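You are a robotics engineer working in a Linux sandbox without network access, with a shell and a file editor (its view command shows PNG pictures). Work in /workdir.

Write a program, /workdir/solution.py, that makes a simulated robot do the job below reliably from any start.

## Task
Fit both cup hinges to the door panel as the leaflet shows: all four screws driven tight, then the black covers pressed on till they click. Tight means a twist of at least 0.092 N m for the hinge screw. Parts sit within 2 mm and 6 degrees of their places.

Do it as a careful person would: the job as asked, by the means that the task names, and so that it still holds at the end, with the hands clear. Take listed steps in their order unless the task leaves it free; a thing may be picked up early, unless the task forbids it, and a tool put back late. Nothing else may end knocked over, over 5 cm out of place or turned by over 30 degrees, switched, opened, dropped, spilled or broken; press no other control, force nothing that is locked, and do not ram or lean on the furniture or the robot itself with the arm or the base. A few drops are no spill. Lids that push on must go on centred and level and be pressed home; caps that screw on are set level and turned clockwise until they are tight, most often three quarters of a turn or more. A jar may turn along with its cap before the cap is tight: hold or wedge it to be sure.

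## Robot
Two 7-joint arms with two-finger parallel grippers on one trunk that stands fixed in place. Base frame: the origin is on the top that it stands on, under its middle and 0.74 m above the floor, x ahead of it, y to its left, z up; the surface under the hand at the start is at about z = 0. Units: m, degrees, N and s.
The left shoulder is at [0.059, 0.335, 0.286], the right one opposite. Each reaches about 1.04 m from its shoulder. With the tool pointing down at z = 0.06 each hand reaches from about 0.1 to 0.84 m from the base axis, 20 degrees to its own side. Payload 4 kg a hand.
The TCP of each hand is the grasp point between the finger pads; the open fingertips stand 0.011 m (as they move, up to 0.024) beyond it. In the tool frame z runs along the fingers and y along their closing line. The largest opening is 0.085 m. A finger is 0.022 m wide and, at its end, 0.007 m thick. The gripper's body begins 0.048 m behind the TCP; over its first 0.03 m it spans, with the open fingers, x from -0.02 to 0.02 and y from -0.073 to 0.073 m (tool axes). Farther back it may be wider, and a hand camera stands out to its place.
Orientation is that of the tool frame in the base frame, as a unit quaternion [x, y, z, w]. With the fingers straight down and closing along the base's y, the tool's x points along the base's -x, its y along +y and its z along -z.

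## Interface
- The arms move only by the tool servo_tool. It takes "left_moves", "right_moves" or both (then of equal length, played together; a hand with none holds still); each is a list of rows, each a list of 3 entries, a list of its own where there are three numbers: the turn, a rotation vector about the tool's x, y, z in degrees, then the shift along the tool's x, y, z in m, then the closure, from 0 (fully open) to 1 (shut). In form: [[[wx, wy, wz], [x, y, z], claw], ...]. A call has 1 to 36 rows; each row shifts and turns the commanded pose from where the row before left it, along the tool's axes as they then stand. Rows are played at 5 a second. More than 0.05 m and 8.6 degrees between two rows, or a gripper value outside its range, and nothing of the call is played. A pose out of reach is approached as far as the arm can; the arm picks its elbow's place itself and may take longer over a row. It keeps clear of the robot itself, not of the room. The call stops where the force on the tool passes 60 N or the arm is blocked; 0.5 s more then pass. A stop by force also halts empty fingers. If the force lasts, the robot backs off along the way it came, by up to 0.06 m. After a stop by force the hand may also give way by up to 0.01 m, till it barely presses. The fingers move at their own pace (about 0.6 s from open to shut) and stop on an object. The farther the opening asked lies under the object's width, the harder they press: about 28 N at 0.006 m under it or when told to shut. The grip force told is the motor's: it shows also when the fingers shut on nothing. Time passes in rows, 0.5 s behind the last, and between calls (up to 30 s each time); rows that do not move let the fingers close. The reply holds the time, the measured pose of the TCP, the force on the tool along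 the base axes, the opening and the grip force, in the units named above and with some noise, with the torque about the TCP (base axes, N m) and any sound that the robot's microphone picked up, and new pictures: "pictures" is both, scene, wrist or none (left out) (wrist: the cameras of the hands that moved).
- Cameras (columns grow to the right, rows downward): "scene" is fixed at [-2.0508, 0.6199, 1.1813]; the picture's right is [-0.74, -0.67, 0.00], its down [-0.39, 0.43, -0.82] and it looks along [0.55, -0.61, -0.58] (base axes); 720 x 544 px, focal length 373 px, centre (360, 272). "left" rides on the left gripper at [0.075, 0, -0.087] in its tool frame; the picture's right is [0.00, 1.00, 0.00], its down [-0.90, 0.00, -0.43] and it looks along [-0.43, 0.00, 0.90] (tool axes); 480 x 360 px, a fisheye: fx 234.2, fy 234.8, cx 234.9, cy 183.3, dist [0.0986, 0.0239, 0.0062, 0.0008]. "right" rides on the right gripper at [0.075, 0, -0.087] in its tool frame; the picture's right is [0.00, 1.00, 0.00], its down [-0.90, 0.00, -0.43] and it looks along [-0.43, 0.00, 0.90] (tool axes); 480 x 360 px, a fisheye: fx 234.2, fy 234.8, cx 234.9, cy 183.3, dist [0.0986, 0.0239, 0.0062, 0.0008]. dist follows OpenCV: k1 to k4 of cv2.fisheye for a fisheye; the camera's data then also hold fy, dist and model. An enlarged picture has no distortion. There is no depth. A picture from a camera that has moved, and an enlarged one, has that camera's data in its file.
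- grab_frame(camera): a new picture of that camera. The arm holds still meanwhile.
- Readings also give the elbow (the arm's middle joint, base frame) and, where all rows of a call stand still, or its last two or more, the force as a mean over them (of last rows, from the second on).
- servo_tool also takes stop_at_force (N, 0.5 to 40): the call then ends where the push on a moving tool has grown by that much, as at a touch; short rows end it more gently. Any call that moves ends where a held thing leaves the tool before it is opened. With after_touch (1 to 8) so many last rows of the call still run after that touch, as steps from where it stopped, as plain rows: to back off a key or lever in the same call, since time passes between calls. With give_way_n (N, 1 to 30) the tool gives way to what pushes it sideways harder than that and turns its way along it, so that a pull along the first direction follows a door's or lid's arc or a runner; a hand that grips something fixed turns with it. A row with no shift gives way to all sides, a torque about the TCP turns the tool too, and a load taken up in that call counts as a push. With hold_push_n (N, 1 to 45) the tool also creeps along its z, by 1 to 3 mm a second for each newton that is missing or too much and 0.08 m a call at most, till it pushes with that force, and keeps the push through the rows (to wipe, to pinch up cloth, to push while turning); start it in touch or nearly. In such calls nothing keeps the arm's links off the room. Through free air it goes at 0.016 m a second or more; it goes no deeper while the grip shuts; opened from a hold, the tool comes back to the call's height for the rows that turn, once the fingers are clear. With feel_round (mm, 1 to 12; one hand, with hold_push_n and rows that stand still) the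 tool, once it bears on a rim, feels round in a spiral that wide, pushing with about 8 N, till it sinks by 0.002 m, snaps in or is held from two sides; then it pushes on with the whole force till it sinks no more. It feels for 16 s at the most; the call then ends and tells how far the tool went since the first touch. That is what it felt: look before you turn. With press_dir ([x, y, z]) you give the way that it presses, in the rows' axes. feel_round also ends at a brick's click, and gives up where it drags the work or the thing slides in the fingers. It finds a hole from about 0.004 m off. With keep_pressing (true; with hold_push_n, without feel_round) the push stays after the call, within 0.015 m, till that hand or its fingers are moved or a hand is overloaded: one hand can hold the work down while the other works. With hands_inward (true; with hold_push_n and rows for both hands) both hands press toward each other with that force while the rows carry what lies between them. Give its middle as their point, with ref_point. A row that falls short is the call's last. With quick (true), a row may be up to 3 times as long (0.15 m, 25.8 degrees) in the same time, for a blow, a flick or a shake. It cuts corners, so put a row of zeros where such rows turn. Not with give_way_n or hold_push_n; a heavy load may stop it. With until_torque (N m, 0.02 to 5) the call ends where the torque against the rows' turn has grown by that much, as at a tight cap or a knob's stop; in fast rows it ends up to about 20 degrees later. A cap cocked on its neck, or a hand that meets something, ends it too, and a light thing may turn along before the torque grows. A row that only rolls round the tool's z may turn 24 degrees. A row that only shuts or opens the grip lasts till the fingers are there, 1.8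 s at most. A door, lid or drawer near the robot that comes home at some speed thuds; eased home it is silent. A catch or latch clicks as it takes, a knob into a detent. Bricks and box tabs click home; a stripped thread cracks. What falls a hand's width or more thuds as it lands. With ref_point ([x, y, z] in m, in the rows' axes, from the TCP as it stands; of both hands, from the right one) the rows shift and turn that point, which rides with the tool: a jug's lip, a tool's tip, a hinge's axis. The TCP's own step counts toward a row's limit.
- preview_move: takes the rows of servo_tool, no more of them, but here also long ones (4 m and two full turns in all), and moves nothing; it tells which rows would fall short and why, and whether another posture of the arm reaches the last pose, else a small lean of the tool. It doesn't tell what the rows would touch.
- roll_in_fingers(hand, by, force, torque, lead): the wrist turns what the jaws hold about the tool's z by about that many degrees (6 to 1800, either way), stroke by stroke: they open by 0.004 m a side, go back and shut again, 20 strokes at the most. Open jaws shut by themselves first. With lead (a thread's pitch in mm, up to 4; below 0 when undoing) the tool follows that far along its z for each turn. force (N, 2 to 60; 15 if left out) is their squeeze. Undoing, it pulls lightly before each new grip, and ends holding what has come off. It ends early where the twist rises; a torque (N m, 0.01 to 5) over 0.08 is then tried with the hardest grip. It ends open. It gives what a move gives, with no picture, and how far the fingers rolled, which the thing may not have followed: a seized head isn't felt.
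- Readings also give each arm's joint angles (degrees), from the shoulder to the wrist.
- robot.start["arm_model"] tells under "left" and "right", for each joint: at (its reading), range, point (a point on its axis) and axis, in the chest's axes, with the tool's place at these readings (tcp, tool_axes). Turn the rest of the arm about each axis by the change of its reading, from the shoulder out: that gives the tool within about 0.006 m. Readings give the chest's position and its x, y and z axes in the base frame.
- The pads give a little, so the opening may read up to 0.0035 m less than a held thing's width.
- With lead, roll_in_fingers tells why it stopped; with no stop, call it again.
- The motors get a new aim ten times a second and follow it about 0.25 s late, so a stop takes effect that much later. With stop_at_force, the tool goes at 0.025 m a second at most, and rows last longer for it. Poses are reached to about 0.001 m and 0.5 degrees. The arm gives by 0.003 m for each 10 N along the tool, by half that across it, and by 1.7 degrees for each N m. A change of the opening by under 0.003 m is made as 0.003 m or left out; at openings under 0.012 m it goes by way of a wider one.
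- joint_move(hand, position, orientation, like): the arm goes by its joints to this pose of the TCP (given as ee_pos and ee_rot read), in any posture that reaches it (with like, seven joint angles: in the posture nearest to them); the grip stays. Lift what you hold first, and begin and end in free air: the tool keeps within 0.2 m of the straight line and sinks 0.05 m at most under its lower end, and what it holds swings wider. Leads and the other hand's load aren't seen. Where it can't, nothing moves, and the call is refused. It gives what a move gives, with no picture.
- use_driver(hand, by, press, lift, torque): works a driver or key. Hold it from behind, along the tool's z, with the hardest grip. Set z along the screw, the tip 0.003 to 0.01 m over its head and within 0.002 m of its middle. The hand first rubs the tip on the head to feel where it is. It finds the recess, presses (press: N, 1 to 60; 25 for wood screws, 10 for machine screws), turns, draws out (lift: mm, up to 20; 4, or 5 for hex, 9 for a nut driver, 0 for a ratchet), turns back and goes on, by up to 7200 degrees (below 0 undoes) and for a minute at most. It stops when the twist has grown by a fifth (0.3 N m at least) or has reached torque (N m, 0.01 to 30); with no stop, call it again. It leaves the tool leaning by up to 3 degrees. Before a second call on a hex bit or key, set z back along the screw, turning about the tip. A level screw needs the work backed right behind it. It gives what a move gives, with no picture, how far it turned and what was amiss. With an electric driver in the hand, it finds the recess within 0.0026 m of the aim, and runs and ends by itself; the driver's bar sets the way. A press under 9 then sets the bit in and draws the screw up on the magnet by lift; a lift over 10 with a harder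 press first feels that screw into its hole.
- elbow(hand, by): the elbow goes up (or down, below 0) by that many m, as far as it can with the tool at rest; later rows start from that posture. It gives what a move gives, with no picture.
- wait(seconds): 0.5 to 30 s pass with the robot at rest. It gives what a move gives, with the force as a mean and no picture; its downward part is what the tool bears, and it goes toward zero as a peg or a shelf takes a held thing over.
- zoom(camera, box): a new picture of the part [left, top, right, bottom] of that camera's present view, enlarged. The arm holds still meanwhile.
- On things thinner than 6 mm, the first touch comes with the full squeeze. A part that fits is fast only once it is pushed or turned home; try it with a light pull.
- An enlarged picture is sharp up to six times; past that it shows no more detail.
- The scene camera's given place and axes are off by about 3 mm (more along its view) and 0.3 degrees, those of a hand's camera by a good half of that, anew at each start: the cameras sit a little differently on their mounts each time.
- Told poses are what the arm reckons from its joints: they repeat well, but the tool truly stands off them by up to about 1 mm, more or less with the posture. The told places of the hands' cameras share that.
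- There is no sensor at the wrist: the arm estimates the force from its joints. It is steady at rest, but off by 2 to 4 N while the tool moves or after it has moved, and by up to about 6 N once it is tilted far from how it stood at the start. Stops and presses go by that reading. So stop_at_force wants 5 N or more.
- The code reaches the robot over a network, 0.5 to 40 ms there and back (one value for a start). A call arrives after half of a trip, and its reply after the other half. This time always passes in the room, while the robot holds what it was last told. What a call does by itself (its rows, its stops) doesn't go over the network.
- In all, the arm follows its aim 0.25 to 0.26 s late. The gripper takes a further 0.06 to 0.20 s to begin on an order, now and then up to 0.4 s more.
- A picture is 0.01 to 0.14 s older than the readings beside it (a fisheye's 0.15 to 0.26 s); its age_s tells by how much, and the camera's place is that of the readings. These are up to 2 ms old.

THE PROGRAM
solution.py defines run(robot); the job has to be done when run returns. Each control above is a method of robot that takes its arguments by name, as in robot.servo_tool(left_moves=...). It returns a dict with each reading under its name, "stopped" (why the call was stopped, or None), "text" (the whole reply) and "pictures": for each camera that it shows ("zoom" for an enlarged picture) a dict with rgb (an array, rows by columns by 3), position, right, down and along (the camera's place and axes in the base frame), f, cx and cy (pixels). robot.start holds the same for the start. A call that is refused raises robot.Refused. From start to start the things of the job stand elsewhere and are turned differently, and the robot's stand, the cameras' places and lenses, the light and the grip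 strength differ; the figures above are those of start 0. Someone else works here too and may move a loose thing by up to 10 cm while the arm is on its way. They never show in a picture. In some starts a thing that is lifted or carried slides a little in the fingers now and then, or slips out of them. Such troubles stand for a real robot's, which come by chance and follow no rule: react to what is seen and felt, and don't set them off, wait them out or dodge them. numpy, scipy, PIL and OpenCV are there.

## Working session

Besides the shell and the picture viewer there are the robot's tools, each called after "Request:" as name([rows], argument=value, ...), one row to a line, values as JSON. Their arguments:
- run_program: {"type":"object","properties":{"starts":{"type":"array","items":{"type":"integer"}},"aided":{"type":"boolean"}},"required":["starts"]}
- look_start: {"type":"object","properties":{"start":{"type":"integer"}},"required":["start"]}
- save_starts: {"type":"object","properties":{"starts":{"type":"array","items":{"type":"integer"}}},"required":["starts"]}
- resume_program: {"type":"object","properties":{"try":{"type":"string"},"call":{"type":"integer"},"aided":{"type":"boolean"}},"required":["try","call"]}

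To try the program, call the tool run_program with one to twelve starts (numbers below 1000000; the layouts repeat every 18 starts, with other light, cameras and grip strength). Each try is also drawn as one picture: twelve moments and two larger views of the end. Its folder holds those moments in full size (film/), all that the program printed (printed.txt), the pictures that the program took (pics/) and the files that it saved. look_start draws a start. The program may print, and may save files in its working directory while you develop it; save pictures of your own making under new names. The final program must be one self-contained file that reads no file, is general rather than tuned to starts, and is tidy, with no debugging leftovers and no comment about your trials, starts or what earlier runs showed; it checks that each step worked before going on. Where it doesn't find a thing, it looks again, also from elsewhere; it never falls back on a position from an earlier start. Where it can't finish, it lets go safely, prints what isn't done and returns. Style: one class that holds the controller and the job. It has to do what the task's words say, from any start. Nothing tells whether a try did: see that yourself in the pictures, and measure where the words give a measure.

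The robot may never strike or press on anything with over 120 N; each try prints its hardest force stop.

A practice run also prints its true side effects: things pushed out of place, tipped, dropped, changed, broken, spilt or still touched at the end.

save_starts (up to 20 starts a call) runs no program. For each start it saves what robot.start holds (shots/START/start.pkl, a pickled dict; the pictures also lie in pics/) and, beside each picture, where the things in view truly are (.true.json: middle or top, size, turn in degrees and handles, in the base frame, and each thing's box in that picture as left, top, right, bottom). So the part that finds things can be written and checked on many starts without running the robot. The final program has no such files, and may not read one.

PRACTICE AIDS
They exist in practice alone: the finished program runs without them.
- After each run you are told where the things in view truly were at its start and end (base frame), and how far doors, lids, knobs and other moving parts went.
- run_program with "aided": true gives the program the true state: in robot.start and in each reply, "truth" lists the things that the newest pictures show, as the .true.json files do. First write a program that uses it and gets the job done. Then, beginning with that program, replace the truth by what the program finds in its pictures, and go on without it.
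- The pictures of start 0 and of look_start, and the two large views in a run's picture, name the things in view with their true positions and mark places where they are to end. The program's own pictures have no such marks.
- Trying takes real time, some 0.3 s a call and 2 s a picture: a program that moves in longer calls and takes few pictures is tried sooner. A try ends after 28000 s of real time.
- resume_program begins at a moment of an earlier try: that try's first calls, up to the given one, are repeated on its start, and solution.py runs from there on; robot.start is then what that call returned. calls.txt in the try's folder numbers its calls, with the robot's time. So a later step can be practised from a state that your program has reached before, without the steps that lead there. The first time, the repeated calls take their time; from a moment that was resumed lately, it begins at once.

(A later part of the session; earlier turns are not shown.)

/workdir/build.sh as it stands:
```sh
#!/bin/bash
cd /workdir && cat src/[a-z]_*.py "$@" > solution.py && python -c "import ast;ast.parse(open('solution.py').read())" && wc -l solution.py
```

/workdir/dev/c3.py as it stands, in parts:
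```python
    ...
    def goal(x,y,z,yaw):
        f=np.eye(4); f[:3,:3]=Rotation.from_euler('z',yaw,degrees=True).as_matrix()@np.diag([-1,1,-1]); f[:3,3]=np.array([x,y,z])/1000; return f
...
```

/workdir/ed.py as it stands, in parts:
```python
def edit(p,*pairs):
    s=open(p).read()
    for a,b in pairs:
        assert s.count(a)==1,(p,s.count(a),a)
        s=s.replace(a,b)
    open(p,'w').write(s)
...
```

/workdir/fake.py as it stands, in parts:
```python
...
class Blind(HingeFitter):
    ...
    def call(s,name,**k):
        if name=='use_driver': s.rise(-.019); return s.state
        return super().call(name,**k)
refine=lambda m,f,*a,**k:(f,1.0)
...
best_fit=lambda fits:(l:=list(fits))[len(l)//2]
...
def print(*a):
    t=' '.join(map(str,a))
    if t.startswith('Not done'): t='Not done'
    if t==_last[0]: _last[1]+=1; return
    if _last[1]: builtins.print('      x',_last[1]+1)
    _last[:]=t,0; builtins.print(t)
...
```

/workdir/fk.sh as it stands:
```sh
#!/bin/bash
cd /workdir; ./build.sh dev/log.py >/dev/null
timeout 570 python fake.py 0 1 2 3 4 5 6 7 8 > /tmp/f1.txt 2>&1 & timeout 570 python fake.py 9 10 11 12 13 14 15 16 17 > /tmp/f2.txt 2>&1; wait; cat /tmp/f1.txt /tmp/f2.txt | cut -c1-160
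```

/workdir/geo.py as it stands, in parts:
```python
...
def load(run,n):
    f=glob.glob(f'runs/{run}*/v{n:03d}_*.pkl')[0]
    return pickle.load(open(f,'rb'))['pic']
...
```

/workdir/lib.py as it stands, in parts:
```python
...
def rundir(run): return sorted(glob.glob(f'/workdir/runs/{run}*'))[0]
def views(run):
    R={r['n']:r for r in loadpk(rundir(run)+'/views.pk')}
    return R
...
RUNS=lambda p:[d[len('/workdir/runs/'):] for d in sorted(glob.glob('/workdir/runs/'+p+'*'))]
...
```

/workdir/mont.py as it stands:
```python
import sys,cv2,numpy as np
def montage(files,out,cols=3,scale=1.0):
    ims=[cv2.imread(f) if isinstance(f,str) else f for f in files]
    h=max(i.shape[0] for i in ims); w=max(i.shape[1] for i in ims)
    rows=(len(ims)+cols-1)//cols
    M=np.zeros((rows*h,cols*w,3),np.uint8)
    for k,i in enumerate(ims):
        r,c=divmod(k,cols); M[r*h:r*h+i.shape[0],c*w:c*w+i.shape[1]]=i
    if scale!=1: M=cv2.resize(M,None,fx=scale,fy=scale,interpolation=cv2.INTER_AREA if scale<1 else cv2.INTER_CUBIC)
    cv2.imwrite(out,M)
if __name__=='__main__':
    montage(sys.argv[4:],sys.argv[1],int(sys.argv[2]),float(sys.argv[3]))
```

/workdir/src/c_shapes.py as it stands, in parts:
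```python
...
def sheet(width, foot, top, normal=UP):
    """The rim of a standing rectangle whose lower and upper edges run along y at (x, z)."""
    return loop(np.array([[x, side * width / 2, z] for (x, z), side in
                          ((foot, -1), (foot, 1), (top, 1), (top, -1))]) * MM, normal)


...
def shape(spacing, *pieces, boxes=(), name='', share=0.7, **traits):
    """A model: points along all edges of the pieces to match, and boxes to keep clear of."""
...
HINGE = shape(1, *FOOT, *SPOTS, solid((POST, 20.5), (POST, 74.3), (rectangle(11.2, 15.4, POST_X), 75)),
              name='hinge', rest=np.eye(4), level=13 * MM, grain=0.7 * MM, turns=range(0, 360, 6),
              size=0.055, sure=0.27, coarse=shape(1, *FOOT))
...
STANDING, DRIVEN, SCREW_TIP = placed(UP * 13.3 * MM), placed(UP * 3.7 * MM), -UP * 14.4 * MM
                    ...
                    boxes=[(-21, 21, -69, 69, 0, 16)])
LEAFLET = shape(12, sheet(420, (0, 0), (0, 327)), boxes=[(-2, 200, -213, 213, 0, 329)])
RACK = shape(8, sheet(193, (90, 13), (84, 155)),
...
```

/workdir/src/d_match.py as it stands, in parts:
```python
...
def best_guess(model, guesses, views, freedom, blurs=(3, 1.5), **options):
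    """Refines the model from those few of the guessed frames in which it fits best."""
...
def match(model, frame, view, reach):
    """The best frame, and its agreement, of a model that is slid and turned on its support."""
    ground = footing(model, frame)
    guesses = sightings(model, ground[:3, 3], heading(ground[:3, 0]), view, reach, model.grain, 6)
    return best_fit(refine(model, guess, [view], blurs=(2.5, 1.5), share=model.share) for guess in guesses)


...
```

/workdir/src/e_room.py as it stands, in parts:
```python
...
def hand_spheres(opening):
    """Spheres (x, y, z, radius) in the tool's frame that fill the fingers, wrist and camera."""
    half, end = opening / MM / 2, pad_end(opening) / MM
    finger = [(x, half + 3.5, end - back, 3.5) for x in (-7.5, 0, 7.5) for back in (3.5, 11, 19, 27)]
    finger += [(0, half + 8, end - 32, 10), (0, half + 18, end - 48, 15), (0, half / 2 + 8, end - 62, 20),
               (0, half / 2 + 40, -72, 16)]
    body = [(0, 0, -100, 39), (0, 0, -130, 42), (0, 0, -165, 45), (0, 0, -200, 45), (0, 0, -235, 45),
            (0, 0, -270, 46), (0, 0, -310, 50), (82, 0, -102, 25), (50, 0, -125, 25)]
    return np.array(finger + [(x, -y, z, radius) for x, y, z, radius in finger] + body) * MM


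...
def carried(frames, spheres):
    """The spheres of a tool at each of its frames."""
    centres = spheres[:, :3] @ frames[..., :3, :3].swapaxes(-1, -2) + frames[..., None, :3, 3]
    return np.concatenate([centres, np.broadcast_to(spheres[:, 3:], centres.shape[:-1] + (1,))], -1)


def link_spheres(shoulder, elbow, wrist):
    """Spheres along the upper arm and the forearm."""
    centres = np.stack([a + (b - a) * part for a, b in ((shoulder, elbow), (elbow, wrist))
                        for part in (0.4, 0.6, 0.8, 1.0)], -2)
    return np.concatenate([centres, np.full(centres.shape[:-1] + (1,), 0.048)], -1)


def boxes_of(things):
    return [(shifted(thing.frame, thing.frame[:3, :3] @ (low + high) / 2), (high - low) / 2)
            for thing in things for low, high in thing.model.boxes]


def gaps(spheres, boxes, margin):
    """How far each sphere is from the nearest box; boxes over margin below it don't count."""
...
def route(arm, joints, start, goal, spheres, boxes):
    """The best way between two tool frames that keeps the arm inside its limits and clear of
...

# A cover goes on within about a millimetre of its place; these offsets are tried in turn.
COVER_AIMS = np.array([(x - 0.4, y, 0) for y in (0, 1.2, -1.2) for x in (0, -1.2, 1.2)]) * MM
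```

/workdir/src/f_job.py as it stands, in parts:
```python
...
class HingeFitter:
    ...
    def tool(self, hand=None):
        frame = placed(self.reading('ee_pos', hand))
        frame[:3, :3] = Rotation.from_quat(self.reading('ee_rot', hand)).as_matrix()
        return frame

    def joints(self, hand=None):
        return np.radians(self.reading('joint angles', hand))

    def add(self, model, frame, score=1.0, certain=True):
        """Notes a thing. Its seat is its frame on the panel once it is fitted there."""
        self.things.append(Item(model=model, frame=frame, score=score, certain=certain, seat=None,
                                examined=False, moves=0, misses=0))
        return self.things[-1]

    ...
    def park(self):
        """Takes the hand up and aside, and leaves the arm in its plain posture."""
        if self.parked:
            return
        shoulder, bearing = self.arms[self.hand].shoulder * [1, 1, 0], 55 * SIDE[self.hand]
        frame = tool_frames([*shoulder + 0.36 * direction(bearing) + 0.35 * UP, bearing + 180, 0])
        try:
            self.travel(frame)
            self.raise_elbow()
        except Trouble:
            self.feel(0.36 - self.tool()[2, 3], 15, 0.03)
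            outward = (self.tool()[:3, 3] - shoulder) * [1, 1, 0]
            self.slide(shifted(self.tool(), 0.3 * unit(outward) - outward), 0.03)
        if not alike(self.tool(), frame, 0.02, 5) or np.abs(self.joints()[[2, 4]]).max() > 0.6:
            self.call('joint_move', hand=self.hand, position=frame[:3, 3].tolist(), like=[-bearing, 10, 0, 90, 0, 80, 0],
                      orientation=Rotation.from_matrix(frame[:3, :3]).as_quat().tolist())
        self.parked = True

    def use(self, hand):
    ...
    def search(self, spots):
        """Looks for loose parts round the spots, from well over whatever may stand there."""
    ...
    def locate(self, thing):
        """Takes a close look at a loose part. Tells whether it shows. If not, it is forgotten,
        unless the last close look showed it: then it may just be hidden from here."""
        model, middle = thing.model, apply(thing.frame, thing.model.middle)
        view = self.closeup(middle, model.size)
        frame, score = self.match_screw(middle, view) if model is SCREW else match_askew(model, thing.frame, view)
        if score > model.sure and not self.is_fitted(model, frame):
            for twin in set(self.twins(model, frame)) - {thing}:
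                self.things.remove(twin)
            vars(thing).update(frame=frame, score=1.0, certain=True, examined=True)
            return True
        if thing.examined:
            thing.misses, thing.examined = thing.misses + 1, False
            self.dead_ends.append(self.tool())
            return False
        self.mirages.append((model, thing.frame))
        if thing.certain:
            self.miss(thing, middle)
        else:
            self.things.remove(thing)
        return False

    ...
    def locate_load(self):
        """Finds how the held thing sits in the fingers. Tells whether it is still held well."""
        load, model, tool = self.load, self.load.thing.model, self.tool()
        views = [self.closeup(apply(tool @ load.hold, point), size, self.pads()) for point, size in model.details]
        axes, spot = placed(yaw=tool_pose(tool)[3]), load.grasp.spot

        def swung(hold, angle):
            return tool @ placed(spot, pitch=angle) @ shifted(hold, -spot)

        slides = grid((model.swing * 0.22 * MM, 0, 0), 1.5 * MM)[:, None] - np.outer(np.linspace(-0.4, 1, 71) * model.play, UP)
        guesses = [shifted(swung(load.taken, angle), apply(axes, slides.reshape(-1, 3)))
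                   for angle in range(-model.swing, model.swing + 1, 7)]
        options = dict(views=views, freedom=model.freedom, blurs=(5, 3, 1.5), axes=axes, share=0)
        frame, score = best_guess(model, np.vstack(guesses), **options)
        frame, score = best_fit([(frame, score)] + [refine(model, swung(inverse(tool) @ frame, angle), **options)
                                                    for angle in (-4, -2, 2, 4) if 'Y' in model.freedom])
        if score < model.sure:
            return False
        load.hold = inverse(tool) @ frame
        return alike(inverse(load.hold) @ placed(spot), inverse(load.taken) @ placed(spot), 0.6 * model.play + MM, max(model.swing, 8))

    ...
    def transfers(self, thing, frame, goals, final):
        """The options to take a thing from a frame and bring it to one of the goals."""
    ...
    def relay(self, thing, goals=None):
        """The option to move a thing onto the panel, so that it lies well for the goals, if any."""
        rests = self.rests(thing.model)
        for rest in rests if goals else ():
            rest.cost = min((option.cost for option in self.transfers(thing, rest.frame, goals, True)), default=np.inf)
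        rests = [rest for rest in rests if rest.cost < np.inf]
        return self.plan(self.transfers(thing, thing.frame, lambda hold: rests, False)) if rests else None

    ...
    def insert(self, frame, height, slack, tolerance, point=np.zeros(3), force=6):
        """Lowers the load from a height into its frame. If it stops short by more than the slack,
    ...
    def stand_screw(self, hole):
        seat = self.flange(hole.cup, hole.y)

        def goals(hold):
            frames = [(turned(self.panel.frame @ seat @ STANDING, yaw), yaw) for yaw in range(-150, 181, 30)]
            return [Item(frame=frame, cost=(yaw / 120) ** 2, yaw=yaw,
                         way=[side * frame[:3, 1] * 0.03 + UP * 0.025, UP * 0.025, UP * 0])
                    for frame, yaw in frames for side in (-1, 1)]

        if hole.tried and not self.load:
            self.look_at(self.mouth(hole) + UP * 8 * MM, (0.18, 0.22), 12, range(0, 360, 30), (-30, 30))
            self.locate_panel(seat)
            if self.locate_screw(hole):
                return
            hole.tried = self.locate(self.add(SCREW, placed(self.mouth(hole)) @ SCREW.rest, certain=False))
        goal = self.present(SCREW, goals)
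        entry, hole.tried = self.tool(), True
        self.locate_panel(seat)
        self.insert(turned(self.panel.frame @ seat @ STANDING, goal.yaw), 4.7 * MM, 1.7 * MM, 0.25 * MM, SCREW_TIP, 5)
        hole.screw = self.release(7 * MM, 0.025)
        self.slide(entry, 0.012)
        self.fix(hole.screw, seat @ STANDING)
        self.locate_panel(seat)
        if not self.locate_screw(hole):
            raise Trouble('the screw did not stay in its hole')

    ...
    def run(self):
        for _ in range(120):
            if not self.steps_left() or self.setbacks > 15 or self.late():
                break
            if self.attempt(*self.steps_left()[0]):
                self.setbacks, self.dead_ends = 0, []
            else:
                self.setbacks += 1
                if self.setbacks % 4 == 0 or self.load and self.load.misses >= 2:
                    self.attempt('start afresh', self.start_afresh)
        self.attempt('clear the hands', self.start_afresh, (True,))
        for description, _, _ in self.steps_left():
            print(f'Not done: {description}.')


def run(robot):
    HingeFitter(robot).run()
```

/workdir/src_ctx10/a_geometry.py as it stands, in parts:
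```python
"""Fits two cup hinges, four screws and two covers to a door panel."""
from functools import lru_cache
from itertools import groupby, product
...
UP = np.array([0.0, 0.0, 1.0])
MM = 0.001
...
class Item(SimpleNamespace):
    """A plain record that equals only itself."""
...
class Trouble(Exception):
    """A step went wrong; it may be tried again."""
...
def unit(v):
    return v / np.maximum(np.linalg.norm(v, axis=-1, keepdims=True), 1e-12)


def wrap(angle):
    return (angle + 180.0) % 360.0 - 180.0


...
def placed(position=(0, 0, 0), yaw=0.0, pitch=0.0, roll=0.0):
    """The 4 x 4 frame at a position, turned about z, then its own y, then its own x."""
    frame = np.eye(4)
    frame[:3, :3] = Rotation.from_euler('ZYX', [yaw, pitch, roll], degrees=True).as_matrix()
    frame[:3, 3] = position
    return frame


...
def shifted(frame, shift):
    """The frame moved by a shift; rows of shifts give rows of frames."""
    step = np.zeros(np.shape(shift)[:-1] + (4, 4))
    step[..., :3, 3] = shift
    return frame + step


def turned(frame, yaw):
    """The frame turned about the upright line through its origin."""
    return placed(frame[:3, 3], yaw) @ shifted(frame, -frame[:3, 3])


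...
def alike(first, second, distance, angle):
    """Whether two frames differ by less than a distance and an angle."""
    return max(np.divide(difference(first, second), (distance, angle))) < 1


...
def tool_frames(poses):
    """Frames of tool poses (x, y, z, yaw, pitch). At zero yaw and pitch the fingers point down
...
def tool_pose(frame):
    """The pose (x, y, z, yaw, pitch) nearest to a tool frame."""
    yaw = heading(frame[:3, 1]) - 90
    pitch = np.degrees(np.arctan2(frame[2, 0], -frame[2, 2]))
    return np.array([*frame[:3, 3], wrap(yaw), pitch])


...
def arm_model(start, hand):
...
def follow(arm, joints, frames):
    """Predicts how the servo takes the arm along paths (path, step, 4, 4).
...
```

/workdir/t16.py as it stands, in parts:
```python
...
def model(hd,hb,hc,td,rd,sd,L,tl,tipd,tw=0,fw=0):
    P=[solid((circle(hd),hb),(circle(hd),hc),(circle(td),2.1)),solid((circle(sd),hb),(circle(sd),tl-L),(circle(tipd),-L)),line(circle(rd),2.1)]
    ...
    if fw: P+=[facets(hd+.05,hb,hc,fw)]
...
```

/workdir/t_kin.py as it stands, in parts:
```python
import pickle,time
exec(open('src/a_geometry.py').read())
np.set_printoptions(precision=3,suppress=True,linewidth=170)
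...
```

```bash
cd /workdir && cat > t11c.py <<'E'
from lib import *
import re
num=r'(-?[\d.]+)'
def ats(run):
    out=[]
    for l in open(rundir(run)+'/log.txt'):
        m=re.match(r'\s*\S+ c(\d+)\s+at (.) \(%s %s %s\|%s %s\) J (.*)'%((num,)*5),l)
        if m: out.append((int(m.group(1)),m.group(2),np.array(list(map(float,m.groups()[2:7])))*[MM,MM,MM,1,1],np.radians(eval(m.group(8)))))
    return out
def examine(run,c0,c1):
    R=views(run); st=pickle.load(open(f'shots/{int(run.split("start")[1])%18}/start.pkl','rb')); A=ats(run)
    for k,(c,h,p,q) in enumerate(A):
        if not c0<=c<=c1: continue
        prev=[a for a in A[:k] if a[1]==h][-1]; arm=arm_model(st,{'l':'left','r':'right'}[h]); arm.fence=[]
        r=[r for r in R.values() if r['call']<=c][-1]
        th=[Item(model=globals()[m],frame=f) for m,f,s in r['things'] if m not in('SCREW','HINGE','COVER') or s is not None]
        leaf=boxes_of([t for t in th if t.model is LEAFLET]); S=hand_spheres(.02)
        way=route(arm,prev[3],tool_frames(prev[2]),tool_frames(p),S,boxes_of(th))
        if not way: print(run,c,'no way'); continue
        F=np.concatenate([shifted(way.frames[:1],-UP*.03),way.frames])
        ang,pl,_=follow(arm,prev[3][None],F[None])
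        body=np.concatenate([carried(F[None],S),link_spheres(arm.shoulder,pl[...,3,:],pl[...,5,:])],2)[0]
        g=gaps(body,leaf,1); i,j=np.unravel_index(g.argmin(),g.shape)
        if g.min()<.04: print(run,c,h,'gap %.0f'%(g.min()*1000),'step',i,'/',len(F),'sphere',(S[j]*1000).round() if j<len(S) else j-len(S),'pose',(tool_pose(F[i])*[1000,1000,1000,1,1]).round(),'J',np.degrees(ang[0,i]).round())
if __name__=='__main__':
    for a in (('033_start76',274,285),('033_start79',106,139),('035_start97',343,387),('035_start98',147,158),('037_start108',313,323),('037_start115',139,177),('037_start122',493,503),('041_start130',267,285),('041_start133',106,162),('043_start140',168,183)): examine(*a)
E
python t11c.py
```

```text
033_start76 284 r gap 19 step 0 / 24 sphere [   0.    0. -310.   50.] pose [308.  76.  40. -29.  62.] J [  4.  80. -51.  79.  -3.  65. 118.]
033_start79 114 l gap 35 step 23 / 49 sphere [  8. -14.  21.   4.] pose [514. 186. 218. 124.  16.] J [ 11.  20.   1. 101. -15.  48.  55.]
035_start97 350 l gap 35 step 23 / 49 sphere [  8. -14.  21.   4.] pose [514. 189. 220. 124.  16.] J [ 28.  21.  25. 102. -27.  52.  66.]
035_start98 157 r gap 15 step 0 / 23 sphere [   0.    0. -310.   50.] pose [265. 122.  40.  -1.  62.] J [ 28.  84. -45.  51.  -1.  94. 125.]
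037_start108 322 r gap 21 step 0 / 24 sphere [   0.    0. -310.   50.] pose [269. 194.  40. -29.  62.] J [ 15.  88. -64.  69.   9.  62. 103.]
037_start115 148 l gap 25 step 22 / 49 sphere [  8. -14.  21.   4.] pose [509. 157. 193. 119.  16.] J [  6.  23. -10. 103. -12.  43.  55.]
037_start122 502 r gap 8 step 0 / 24 sphere [   0.    0. -310.   50.] pose [320. 148.  40. -25.  62.] J [ 17.  82. -45.  61.  -9.  75. 120.]
041_start130 284 r gap 13 step 0 / 24 sphere [   0.    0. -310.   50.] pose [310.  76.  40. -27.  62.] J [ 12.  74. -35.  77. -18.  70. 131.]
043_start140 182 l gap 9 step 0 / 24 sphere [   0.    0. -310.   50.] pose [327. -10.  40.  30.  62.] J [ -6.  82. -56.  82.   5.  68. 116.]
```

```bash
cd /workdir && cp -r src src_ctx11 && cat ed.py && python - <<'E'
from ed import *
edit('src/c_shapes.py',("LEAFLET = shape(12, sheet(420, (0, 0), (0, 327)), boxes=[(-2, 200, -213, 213, 0, 329)])",
"LEAFLET = shape(12, sheet(420, (0, 0), (0, 327)), boxes=[(-2, 200, -213, 213, 0, 329), (-20, 0, -213, 213, 90, 329)])"))
edit('src/e_room.py',("(0, 0, -310, 50)","(0, 0, -310, 55)"),
("""# A cover goes on within about a millimetre of its place; these offsets are tried in turn.
""","""# Offsets that are tried in turn. A screw may sit deeper between the pads than the camera can tell,
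# and a cover only goes on within about a millimetre of its place.
SCREW_AIMS = np.array([(x, 0, 0) for x in (0, 0.5, 1.5)]) * MM
"""))
edit('src/a_geometry.py',("from functools import lru_cache","from contextlib import suppress\nfrom functools import lru_cache"))
edit(J,("""        frame, score = best_guess(model, np.vstack(guesses), **options)
""","""        frame, score = best_fit([best_guess(model, np.vstack(guesses), **options), refine(model, tool @ load.hold, **options)])
"""),
("""        if not alike(self.tool(), frame, 0.02, 5) or np.abs(self.joints()[[2, 4]]).max() > 0.6:
            self.call('joint_move', hand=self.hand, position=frame[:3, 3].tolist(), like=[-bearing, 10, 0, 90, 0, 80, 0],
                      orientation=Rotation.from_matrix(frame[:3, :3]).as_quat().tolist())
        self.parked = True
""","""        for higher in (0, 0.01, 0.02, 0.03):
            if not alike(self.tool(), frame, 0.04, 5) or np.abs(self.joints()[[2, 4]]).max() > 0.6:
                with suppress(Trouble):
                    self.call('joint_move', hand=self.hand, position=(frame[:3, 3] + UP * higher).tolist(),
                              orientation=Rotation.from_matrix(frame[:3, :3]).as_quat().tolist(),
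                              like=[-bearing, 10, 0, 90, 0, 80, 0])
                    break
        self.parked = alike(self.tool(), frame, 0.04, 5)
        if not self.parked:
            raise Trouble('the arm could not be parked')
"""),
("""            rest.cost = min((option.cost for option in self.transfers(thing, rest.frame, goals, True)), default=np.inf)
""","""            rest.cost = min((option.cost + (wrap(tool_pose(option.stops[1][0])[3] - tool_pose(option.stops[0][0])[3]) / 120) ** 2
                             for option in self.transfers(thing, rest.frame, goals, True)), default=np.inf)
"""),
("""            self.dead_ends.append(self.tool())
            raise Trouble(f'no way to bring""","""            self.dead_ends.append(self.tool())
            load.misses += 2
            raise Trouble(f'no way to bring"""),
("""        self.insert(turned(self.panel.frame @ seat @ STANDING, goal.yaw), 4.7 * MM, 1.7 * MM, 0.25 * MM, SCREW_TIP, 5)
""","""        frame = turned(self.panel.frame @ seat @ STANDING, goal.yaw) @ placed(SCREW_AIMS[self.load.misses % len(SCREW_AIMS)])
        self.insert(frame, 4.7 * MM, 1.7 * MM, 0.25 * MM, SCREW_TIP, 5)
"""),
("self.load and self.load.misses >= 2:","self.load and self.load.misses >= 3:"),
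)
E
./fk.sh
```

```text
def edit(p,*pairs):
    s=open(p).read()
    for a,b in pairs:
        assert s.count(a)==1,(p,s.count(a),a)
        s=s.replace(a,b)
    open(p,'w').write(s)
def between(p,a,b,new):
    s=open(p).read(); i=s.index(a); j=s.index(b,i+1); open(p,'w').write(s[:i]+new+s[j:])
J='/workdir/src/f_job.py'
layout 0
  shove False [90. 32.] [90. 32.] left
Trying to set the right screw of the right hinge: no way to take the screw was found.
   hl hl sr* sl* sl* sr sr sr sr* sr dl cl cr* cr sim 700 cpu 48
layout 1
   hr hl sr* sl* sr* sl sr sr sr dl cl* cl cl* cl sim 703 cpu 47
layout 2
   hr hr sl sl sl* sl sl dl cl cr* cr sim 561 cpu 26
layout 3
   joint_move left [ 64. -15. 106.  92.  15.  84. -14.] [0.27 0.63 0.35]
   hl hr sl* sr sr* sr* sr sr sl dl cr* cr cl* cl sim 727 cpu 49
layout 4
   hl hl sl sr sr sr dl cl cl* cl sim 533 cpu 23
layout 5
  take screw [150. 499.] l pose [161. -35.] -> [-45. -35.] cost 6.4 RELAY 8s
  take screw [159. 455.] l pose [79. 40.] -> [120.  40.] cost 8.6 RELAY 20s
   hl hl sl* sl sl sl sl dl cl* cl cl* cl sim 655 cpu 33
layout 6
   hr hr sl* sr sr* sr* sl sr sr dl cl cl sim 655 cpu 33
layout 7
   joint_move right [-118.  -36.  -62.   98.  -32.   99. -125.] [ 0.35 -0.35  0.36]
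   joint_move left [ 63. -32.  83.  92.  32.  92. -35.] [0.27 0.63 0.35]
  take screw [ -17. -104.] l pose [177. -35.] -> [165. -35.] cost 8.4 RELAY 25s
  take cover [ 29. -98.] l pose [ 7. 60.] -> [-25.  60.] cost 11.0 RELAY 43s
   hl hl sl* sl sl* sl sr sr* sr dl cl cr sim 691 cpu 45
layout 8
   joint_move left [ 67. -12. 113.  93.  11.  83. -11.] [0.27 0.62 0.35]
   joint_move right [ 62. -28.  87.  92.  28.  89. -30.] [ 0.27 -0.63  0.35]
   hl hl sr* sr* sl* sl sr sr sr dl cl* cl cl sim 643 cpu 38
layout 9
   joint_move right [ 71. -10. 118.  93.   9.  82.  -9.] [ 0.27 -0.62  0.35]
   joint_move left [ 65. -15. 107.  92.  14.  83. -14.] [0.27 0.63 0.35]
   hl hl sl* sl* sr sl* sl sr sr dl cl cl sim 660 cpu 33
layout 10
  shove True [ 287. -191.] [ 263. -195.] left
   hr hr cl* sr* sl* sl sr sl sl* sr dl cl cl sim 720 cpu 46
layout 11
   hl hl sl* sl* sl* sl sl sr sr dl cl cl sim 603 cpu 30
layout 12
   hr hr sr sr* sl* sl* sr sr sr dl cl cl sim 620 cpu 35
layout 13
   hl hl sl* sr* sr* sr sr sr sr dl cr* cr cl* cl sim 668 cpu 40
layout 14
   joint_move left [ 62. -16. 104.  93.  15.  84. -14.] [0.26 0.63 0.35]
  take screw [210. 147.] r pose [-102.    0.] -> [30.  0.] cost 6.6 RELAY 16s
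   hl hr sl sl sl sr dl cl cl sim 563 cpu 22
layout 15
   hl hl sr* sl* sl sl* sr sr sr dl cr* cr cr* cr sim 682 cpu 36
layout 16
  take cover [ 70. 100.] r pose [-3. 40.] -> [-30.  40.] cost 6.6 RELAY 35s
   hl hl sl sr* sr* sr sr sr dl cl cr sim 659 cpu 37
layout 17
   hr hr sr* sl sr* sr sr sr dl cl cl sim 588 cpu 28
```

```bash
cd /workdir && ./build.sh dev/log.py; grep -h -o "the [a-z]* slipped out" runs/0{20,27,32,33,35,37,41,43}*/log.txt | sort | uniq -c; grep -l crack runs/*/log.txt | head; grep -h -A1 "\* use_driver" runs/043_start136/log.txt | head -4 | cut -c1-420; python - <<'E'
import glob,re,numpy as np
num=r'(-?[\d.]+)'
for f in sorted(glob.glob('/workdir/runs/0[34][3571]*/log.txt')):
    L=open(f).read().split('\n'); ev=[]; model=None; last=None
    for i,l in enumerate(L):
        m=re.search(r'> fetch . (\w+)',l)
        if m: model=m.group(1)
        m=re.search(r'the (\w+) slipped out',l)
        if m: ev.append('%s!%d'%(m.group(1)[0].upper(),float(l.split()[0])))
        if 'shut to' in l: last=0
        m=re.search(r'hold (\w+) .* off \(%s %s %s\|'%(num,num,num),l)
        if m and last is not None:
            z=float(m.group(4))
            if abs(z-last)>2.5: ev.append('%s%.0f@%d'%(model[0],z-last,float(l.split()[0])))
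            last=z
    if ev: print(f.split('/')[3][:3],f.split('/')[3][9:],' '.join(ev[:12]),end=' | ')
E
```

```text
1920 solution.py
      6 the cover slipped out
      7 the hinge slipped out
     35 the screw slipped out
 776.4 c476     * use_driver stop: the twist has grown heard: click turned 0.0 (467.3 -34.3 225.1|37 1) F [-0.5, -0.6, -7.2] T [0.04, -0.12, 0.29] open 0.0421
 776.4 c476     text time: 776.4 left_ee_pos: [0.4673, -0.0343, 0.2251] left_ee_rot: [-0.32, 0.947, -0.004, -0.005] left_ {'stopped': 'the twist has grown', 'time': 776.4, 'heard': 'click', 'turned': 0.0}
--
 820.6 c497     * use_driver stop: the twist has grown heard: click turned 0.0 (461.1 9.9 225.0|39 0) F [0.0, -0.9, -6.1] T [0.12, 0.11, 0.25] open 0.0421
033 74 S!363 C!1198 | 033 78 H!132 | 033 84 H!235 S!444 S!754 | 035 90 S!425 | 035 97 S!886 | 035 99 S!243 | 037 108 h-4@141 d-3@705 C!953 | 037 109 h-3@123 S!370 S!728 d-4@921 | 037 111 S!253 S!488 S!613 S!850 S!919 C!1462 | 037 114 S!255 S!495 | 037 115 h-4@132 S!429 | 037 122 H!179 h-6@392 | 037 123 h-4@182 S!668 | 041 124 S!510 | 041 126 h-3@134 d-3@583 d-4@678 d-3@1029 d-3@1140 C!1290 | 041 127 S!332 d-3@657 d-3@702 c-3@1023 | 041 128 h-6@123 S!400 d-5@662 d-4@851 C!1058 | 041 129 h-4@112 h3@129 | 041 131 S!273 S!488 S!752 d-8@938 | 041 132 S!223 S!286 | 041 134 H!145 d-7@720 | 043 136 h-6@178 h-4@191 d-6@744 d-3@835 d-3@925 | 043 137 H!188 S!471 | 043 140 d-5@699 d-5@842 c-3@892 | 043 141 h-4@98 | 043 142 S!256 S!335 S!390 C!1084 | 043 144 d-8@752 d-4@802 | 
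```

```bash
cd /workdir && sed -n 60,171p src/c_shapes.py
```

```text
    normals = [direction(angle) for angle in range(0, 360, 20)]
    edges = [(*[(n * diameter / 2 + UP * z) * MM for z in (low, top)], n, n, True) for n in normals]
    return Item(faces=None, edges=edges, weight=weight)


def shape(spacing, *pieces, boxes=(), name='', share=0.7, **traits):
    """A model: points along all edges of the pieces to match, and boxes to keep clear of."""
    samples, solids = [], [piece for piece in pieces if piece.faces is not None]
    for piece in pieces:
        for a, b, first, second, sharp in piece.edges:
            count = int(np.ceil(np.linalg.norm(b - a) / (spacing * MM)))
            samples += [(a + (b - a) * (k + 0.5) / count, (b - a) / count, first, second, sharp,
                         piece.weight) for k in range(count)]
    points, steps, first, second, sharp, weights = map(np.array, zip(*samples))
    return Item(points=points, steps=steps, normals=(first, second), sharp=sharp, weights=weights,
                bodies=[piece.faces for piece in solids], corners=[piece.corners for piece in solids],
                middle=(points.min(0) + points.max(0)) / 2, name=name, share=share, **traits,
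                boxes=extents(*boxes) or [(piece.corners.min(0), piece.corners.max(0)) for piece in solids])


def lying(model, pitch, middle, **traits):
    """The same part at rest on another side, with its middle over the origin and in its level."""
    rest = placed(pitch=pitch)
    centre, lowest = apply(rest, np.array(middle) * MM), apply(rest, model.points)[:, 2].min()
    rest[:3, 3] = -centre[0], -centre[1], -lowest
    return Item(**{**vars(model), 'rest': rest, 'level': centre[2] - lowest, 'coarse': model, **traits})


def extents(*ranges):
    """Boxes, as their low and high corners, from their ranges in x, y and z."""
    return [np.reshape(numbers, (3, 2)).T * MM for numbers in ranges]


def room(*ranges):
    """A model that is only kept clear of."""
    return Item(name='', boxes=extents(*ranges))


def pad_end(opening):
    """How far the fingertips stand beyond the TCP; they swing on links."""
    return np.sqrt((57.49 * MM) ** 2 - (opening / 2 - 5.5 * MM) ** 2) - 33 * MM


@lru_cache(None)
def fingers(millimetres):
    """The model of both finger pads, in the tool's frame, at an opening."""
    end, angles = pad_end(millimetres * MM) / MM, np.radians(np.linspace(0, 90, 5))
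    profile = [(side * (6.5 + 4.5 * np.cos(angle)), end - 4.5 + 4.5 * np.sin(angle))
               for side in (-1, 1) for angle in angles] + [(-11, end - 37.5), (11, end - 37.5)]
    return shape(1, *[solid(*[([(x, side * (millimetres / 2 + y)) for y in layer], z) for x, z in profile])
                      for side in (-1, 1) for layer in ((0.15, 1.75), (1.75, 6.85))])


PANEL_TOP, CUP_FLOOR = 18 * MM, 6.5 * MM
CUPS = [(77.5, -85.0), (77.5, 85.0)]
FLANGE_X, HOLES_Y, POST_X = -9.5, (-22.5, 22.5), 10.0
PANEL = shape(2, prism(rectangle(200, 300), 0, 18), *[line(circle(35.4, x, y), 18, 2) for x, y in CUPS],
              *[line(circle(4.3, x + FLANGE_X, y + dy, 16), 18, 4) for x, y in CUPS for dy in HOLES_Y],
              name='panel')

# A loose thing has its frame at rest on a support. It is searched for in a level over that support,
# with a grain and in turns; a picture of its size shows it, and from an agreement of sure on it counts.
FOOT = [solid((circle(34.6), 0.5), (circle(35), 11.1)), line(circle(32.4), 11.1),
        prism(rectangle(17, 59.8, FLANGE_X), 11.5, 13.1),
        *[line(circle(5.7, FLANGE_X, y, 16), 13.1, 3) for y in HOLES_Y]]
POST = rectangle(12.7, 16.9, POST_X)
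SPOTS = [loop(np.insert(circle(7.5, 0, z, 16), 0, 3.65, axis=1) * MM, direction(180)) for z in (40, 60.5)]
HINGE = shape(1, *FOOT, *SPOTS, solid((POST, 20.5), (POST, 74.3), (rectangle(11.2, 15.4, POST_X), 75)),
              name='hinge', rest=np.eye(4), level=13 * MM, grain=0.7 * MM, turns=range(0, 360, 6),
              size=0.055, sure=0.27, coarse=shape(1, *FOOT))
COVER = shape(1, solid((rectangle(23, 66), 0), (rectangle(23, 66), 8.5), (rectangle(20, 63), 10)),
              name='cover', rest=np.eye(4), level=8 * MM, grain=0.7 * MM, turns=range(-90, 90, 5),
              size=0.05, sure=0.27)
SCREW = shape(0.4, solid((circle(8.9), -2.1), (circle(8.9), 0.8), (circle(7.1), 2.1)), line(circle(6.0), 2.1),
              solid((circle(4.6), -2.1), (circle(4.6), -13.3), (circle(3.8), -14.4)),
              thread(4.8, -13.3, -3.1, 0.5, 0.25), facets(8.95, -2.1, 0.8, 0.5),
              name='screw', rest=placed((6 * MM, 0, 4.4 * MM), pitch=79), level=4 * MM, grain=0.15 * MM,
              turns=range(0, 360, 10), size=0.026, sure=0.08, share=1)

CROSS = np.array([[x * a - y * b, x * b + y * a] for a, b in ((1, 0), (0, 1), (-1, 0), (0, -1))
                  for x, y in ((5.1, -1), (5.1, 1), (1, 1))])
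HANDLE = solid(*[(np.vstack([circle(diameter, x, y, 12) for x, y in rectangle(32, 32)]), 167 + side * half)
                 for diameter, half in ((10, 48), (8.7, 50.5), (5, 52.3), (0.5, 53)) for side in (-1, 1)])
DRIVER = shape(1.5, HANDLE, line(CROSS, 220, 3), prism(circle(24), 86, 114), prism(circle(6.2), 16, 86),
               solid((circle(1), 0), (circle(5), 6), (circle(5), 16)),
               *[sheet(26, (21 * side, 124), (21 * side, 190), np.array([side, 0, 0])) for side in (-1, 1)],
               name='driver', rest=placed(UP * 6 * MM), level=0.226, grain=0.6 * MM, turns=range(-45, 46, 5),
               size=0.07, sure=0.2)
BLOCK = shape(2, prism(rectangle(105, 70), 0, 70), line(circle(11), 70, 3),
              name='tool block', rest=np.eye(4), level=0.07, grain=MM, turns=range(-45, 46, 5), size=0.085, sure=0.2)

# Until it is screwed down, a hinge hangs on its flange and leans in the cup.
LEAN = placed((-MM, 0, 11.5 * MM), pitch=3) @ placed((MM, 0, -11.5 * MM))
STANDING, DRIVEN, SCREW_TIP = placed(UP * 13.3 * MM), placed(UP * 3.7 * MM), -UP * 14.4 * MM
BARE_HOLE = shape(0.4, line(circle(5.7), 1.6), line(circle(4.3), 0))
UPRIGHT_SCREWS = [lying(SCREW, pitch, (0, 0, z), turns=[0]) for pitch, z in ((0, 2.1), (180, -2.1))]
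LEANING_SCREWS = [lying(SCREW, pitch, SCREW_TIP / MM, sunk=sunk * MM) for pitch, sunk in ((32, 2), (46, 0.5), (60, 0))]

SCREW_BLOCK = shape(4, line(rectangle(40, 136), 16), *[line(circle(5, 0, y, 6), 16) for y in (-48, -16, 16, 48)],
                    boxes=[(-21, 21, -69, 69, 0, 16)])
LEAFLET = shape(12, sheet(420, (0, 0), (0, 327)), boxes=[(-2, 200, -213, 213, 0, 329), (-20, 0, -213, 213, 90, 329)])
RACK = shape(8, sheet(193, (90, 13), (84, 155)),
             *[line(rectangle(5, length, 54 - 36 * k), 52) for k, length in enumerate((188, 188, 117, 117, 117))],
             boxes=[(-110, 110, -63, 63, 0, 53), (12, 60, -98, 98, 0, 53), (80, 95, -101, 101, 0, 157)])
HAND_TOOLS = room((-190, 30, 58, 102, 0, 33))
WALL = room((0, 500, -2000, 2000, 0, 1500))
UNSEEN = room((-500, 1500, -2000, 0, 0, 268))
UPPER_ARM = room(*[(-a, a, -b, b, 230, 750) for a, b in ((82, 34), (34, 82), (62, 62))])
STAND = room((-1000, 1500, -2000, 2000, -100, 0), (-120, 74, -30, 30, 82, 102), (-42, 42, -33, 33, 0, 82),
             (-16, 16, -16, 16, 0, 250), (-28, 28, -28, 28, 250, 900),
             *[(x - a, x + a, y - b, y + b, 0, top) for x, y, top in ((0, 0, 50), (60, 330, 340), (60, -330, 340))
               for a, b in ((51, 20), (20, 51), (38, 38))])
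```

```bash
cd /workdir && cat > t11d.py <<'E'
from lib import *
from scipy.spatial import ConvexHull
P=np.vstack(HINGE.corners)*1000
def poses(com):
    H=ConvexHull(P); rng=np.random.default_rng(0); out={}
    D=rng.normal(size=(600,3)); D=unit(D)
    for d in D:   # steepest descent on the support height, with annealing noise
        for s in (0.12,0.05,0.02,0.005):
            for _ in range(60):
                c=unit(d+rng.normal(size=(24,3))*s); h=((P-com)@c.T).max(0); k=h.argmin()
                if h[k]<((P-com)@d).max(): d=c[k]
                else: break
        key=tuple((np.round(d*[1,1,1]/0.15)*0.15).round(2)+0.); key=(key[0],abs(key[1]),key[2])
        o=out.setdefault(key,[0,d,((P-com)@d).max()]); o[0]+=1
    for k,v in sorted(out.items(),key=lambda kv:-kv[1][0])[:7]: print('  down',v[1].round(2),'share %.2f'%(v[0]/600),'h %.1f'%v[2])
for com in ((3,0,18),(5,0,28),(6,0,34)):
    print(com); poses(np.array(com,float))
E
python t11d.py; python - <<'E'
from lib import *
for run in RUNS('018')+RUNS('020')+RUNS('027')+RUNS('033')+RUNS('035')+RUNS('037')+RUNS('041')+RUNS('043'):
    try: R=views(run)
    except Exception: continue
    seen=set()
    for n,r in R.items():
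        for t in r['truth']:
            if (t['name']=='cup hinge' or t['name']=='hinge cover') and t.get('tilt',0)>25 and not r['load']:
                k=(t['name'],round(t['tilt']/10))
                if k not in seen: seen.add(k); print(run,n,t['name'],t['centre'],t['tilt'],t['size'])
E
```

```text
(3, 0, 18)
  down [-0.94 -0.    0.33] share 0.28 h 18.2
  down [1.   0.06 0.01] share 0.26 h 14.4
  down [ 0. -0. -1.] share 0.23 h 17.5
  down [ 0.99 -0.16 -0.  ] share 0.14 h 14.5
  down [ 0.79  0.62 -0.04] share 0.08 h 15.6
  down [ 0.14 -0.95  0.29] share 0.00 h 26.3
  down [ 0.   -0.94  0.33] share 0.00 h 26.6
(5, 0, 28)
  down [1.   0.   0.02] share 0.44 h 12.2
  down [-0.94 -0.    0.33] share 0.29 h 16.7
  down [ 0.  0. -1.] share 0.12 h 27.5
  down [ 1.   -0.1   0.01] share 0.07 h 12.4
  down [ 0.8  -0.61 -0.  ] share 0.04 h 14.1
  down [0.   0.94 0.33] share 0.01 h 23.3
  down [ 0.11 -0.95  0.3 ] share 0.01 h 23.2
(6, 0, 34)
  down [ 1.   -0.01  0.02] share 0.44 h 11.1
  down [-0.94  0.    0.33] share 0.30 h 15.7
  down [ 0. -0. -1.] share 0.07 h 33.5
  down [1.   0.09 0.01] share 0.05 h 11.3
  down [ 0.8  -0.59 -0.  ] share 0.04 h 13.3
  down [0.1  0.95 0.3 ] share 0.03 h 21.3
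  down [ 0.87 -0.49  0.  ] share 0.02 h 13.2
018_start36 75 cup hinge [0.349, -0.01, 0.035] 91 [0.06, 0.035, 0.076]
020_start39 38 cup hinge [0.181, -0.121, 0.017] 91 [0.06, 0.035, 0.076]
027_start67 38 cup hinge [0.415, 0.007, 0.035] 91 [0.06, 0.035, 0.076]
033_start78 35 cup hinge [0.492, -0.004, 0.027] 107 [0.06, 0.035, 0.076]
033_start78 47 cup hinge [0.499, -0.006, 0.026] 104 [0.06, 0.035, 0.076]
037_start122 41 cup hinge [0.472, 0.161, 0.03] 109 [0.06, 0.035, 0.076]
037_start122 55 cup hinge [0.361, -0.021, 0.035] 91 [0.06, 0.035, 0.076]
```

```bash
cd /workdir
./build.sh dev/log.py
```

```text
1920 solution.py
```

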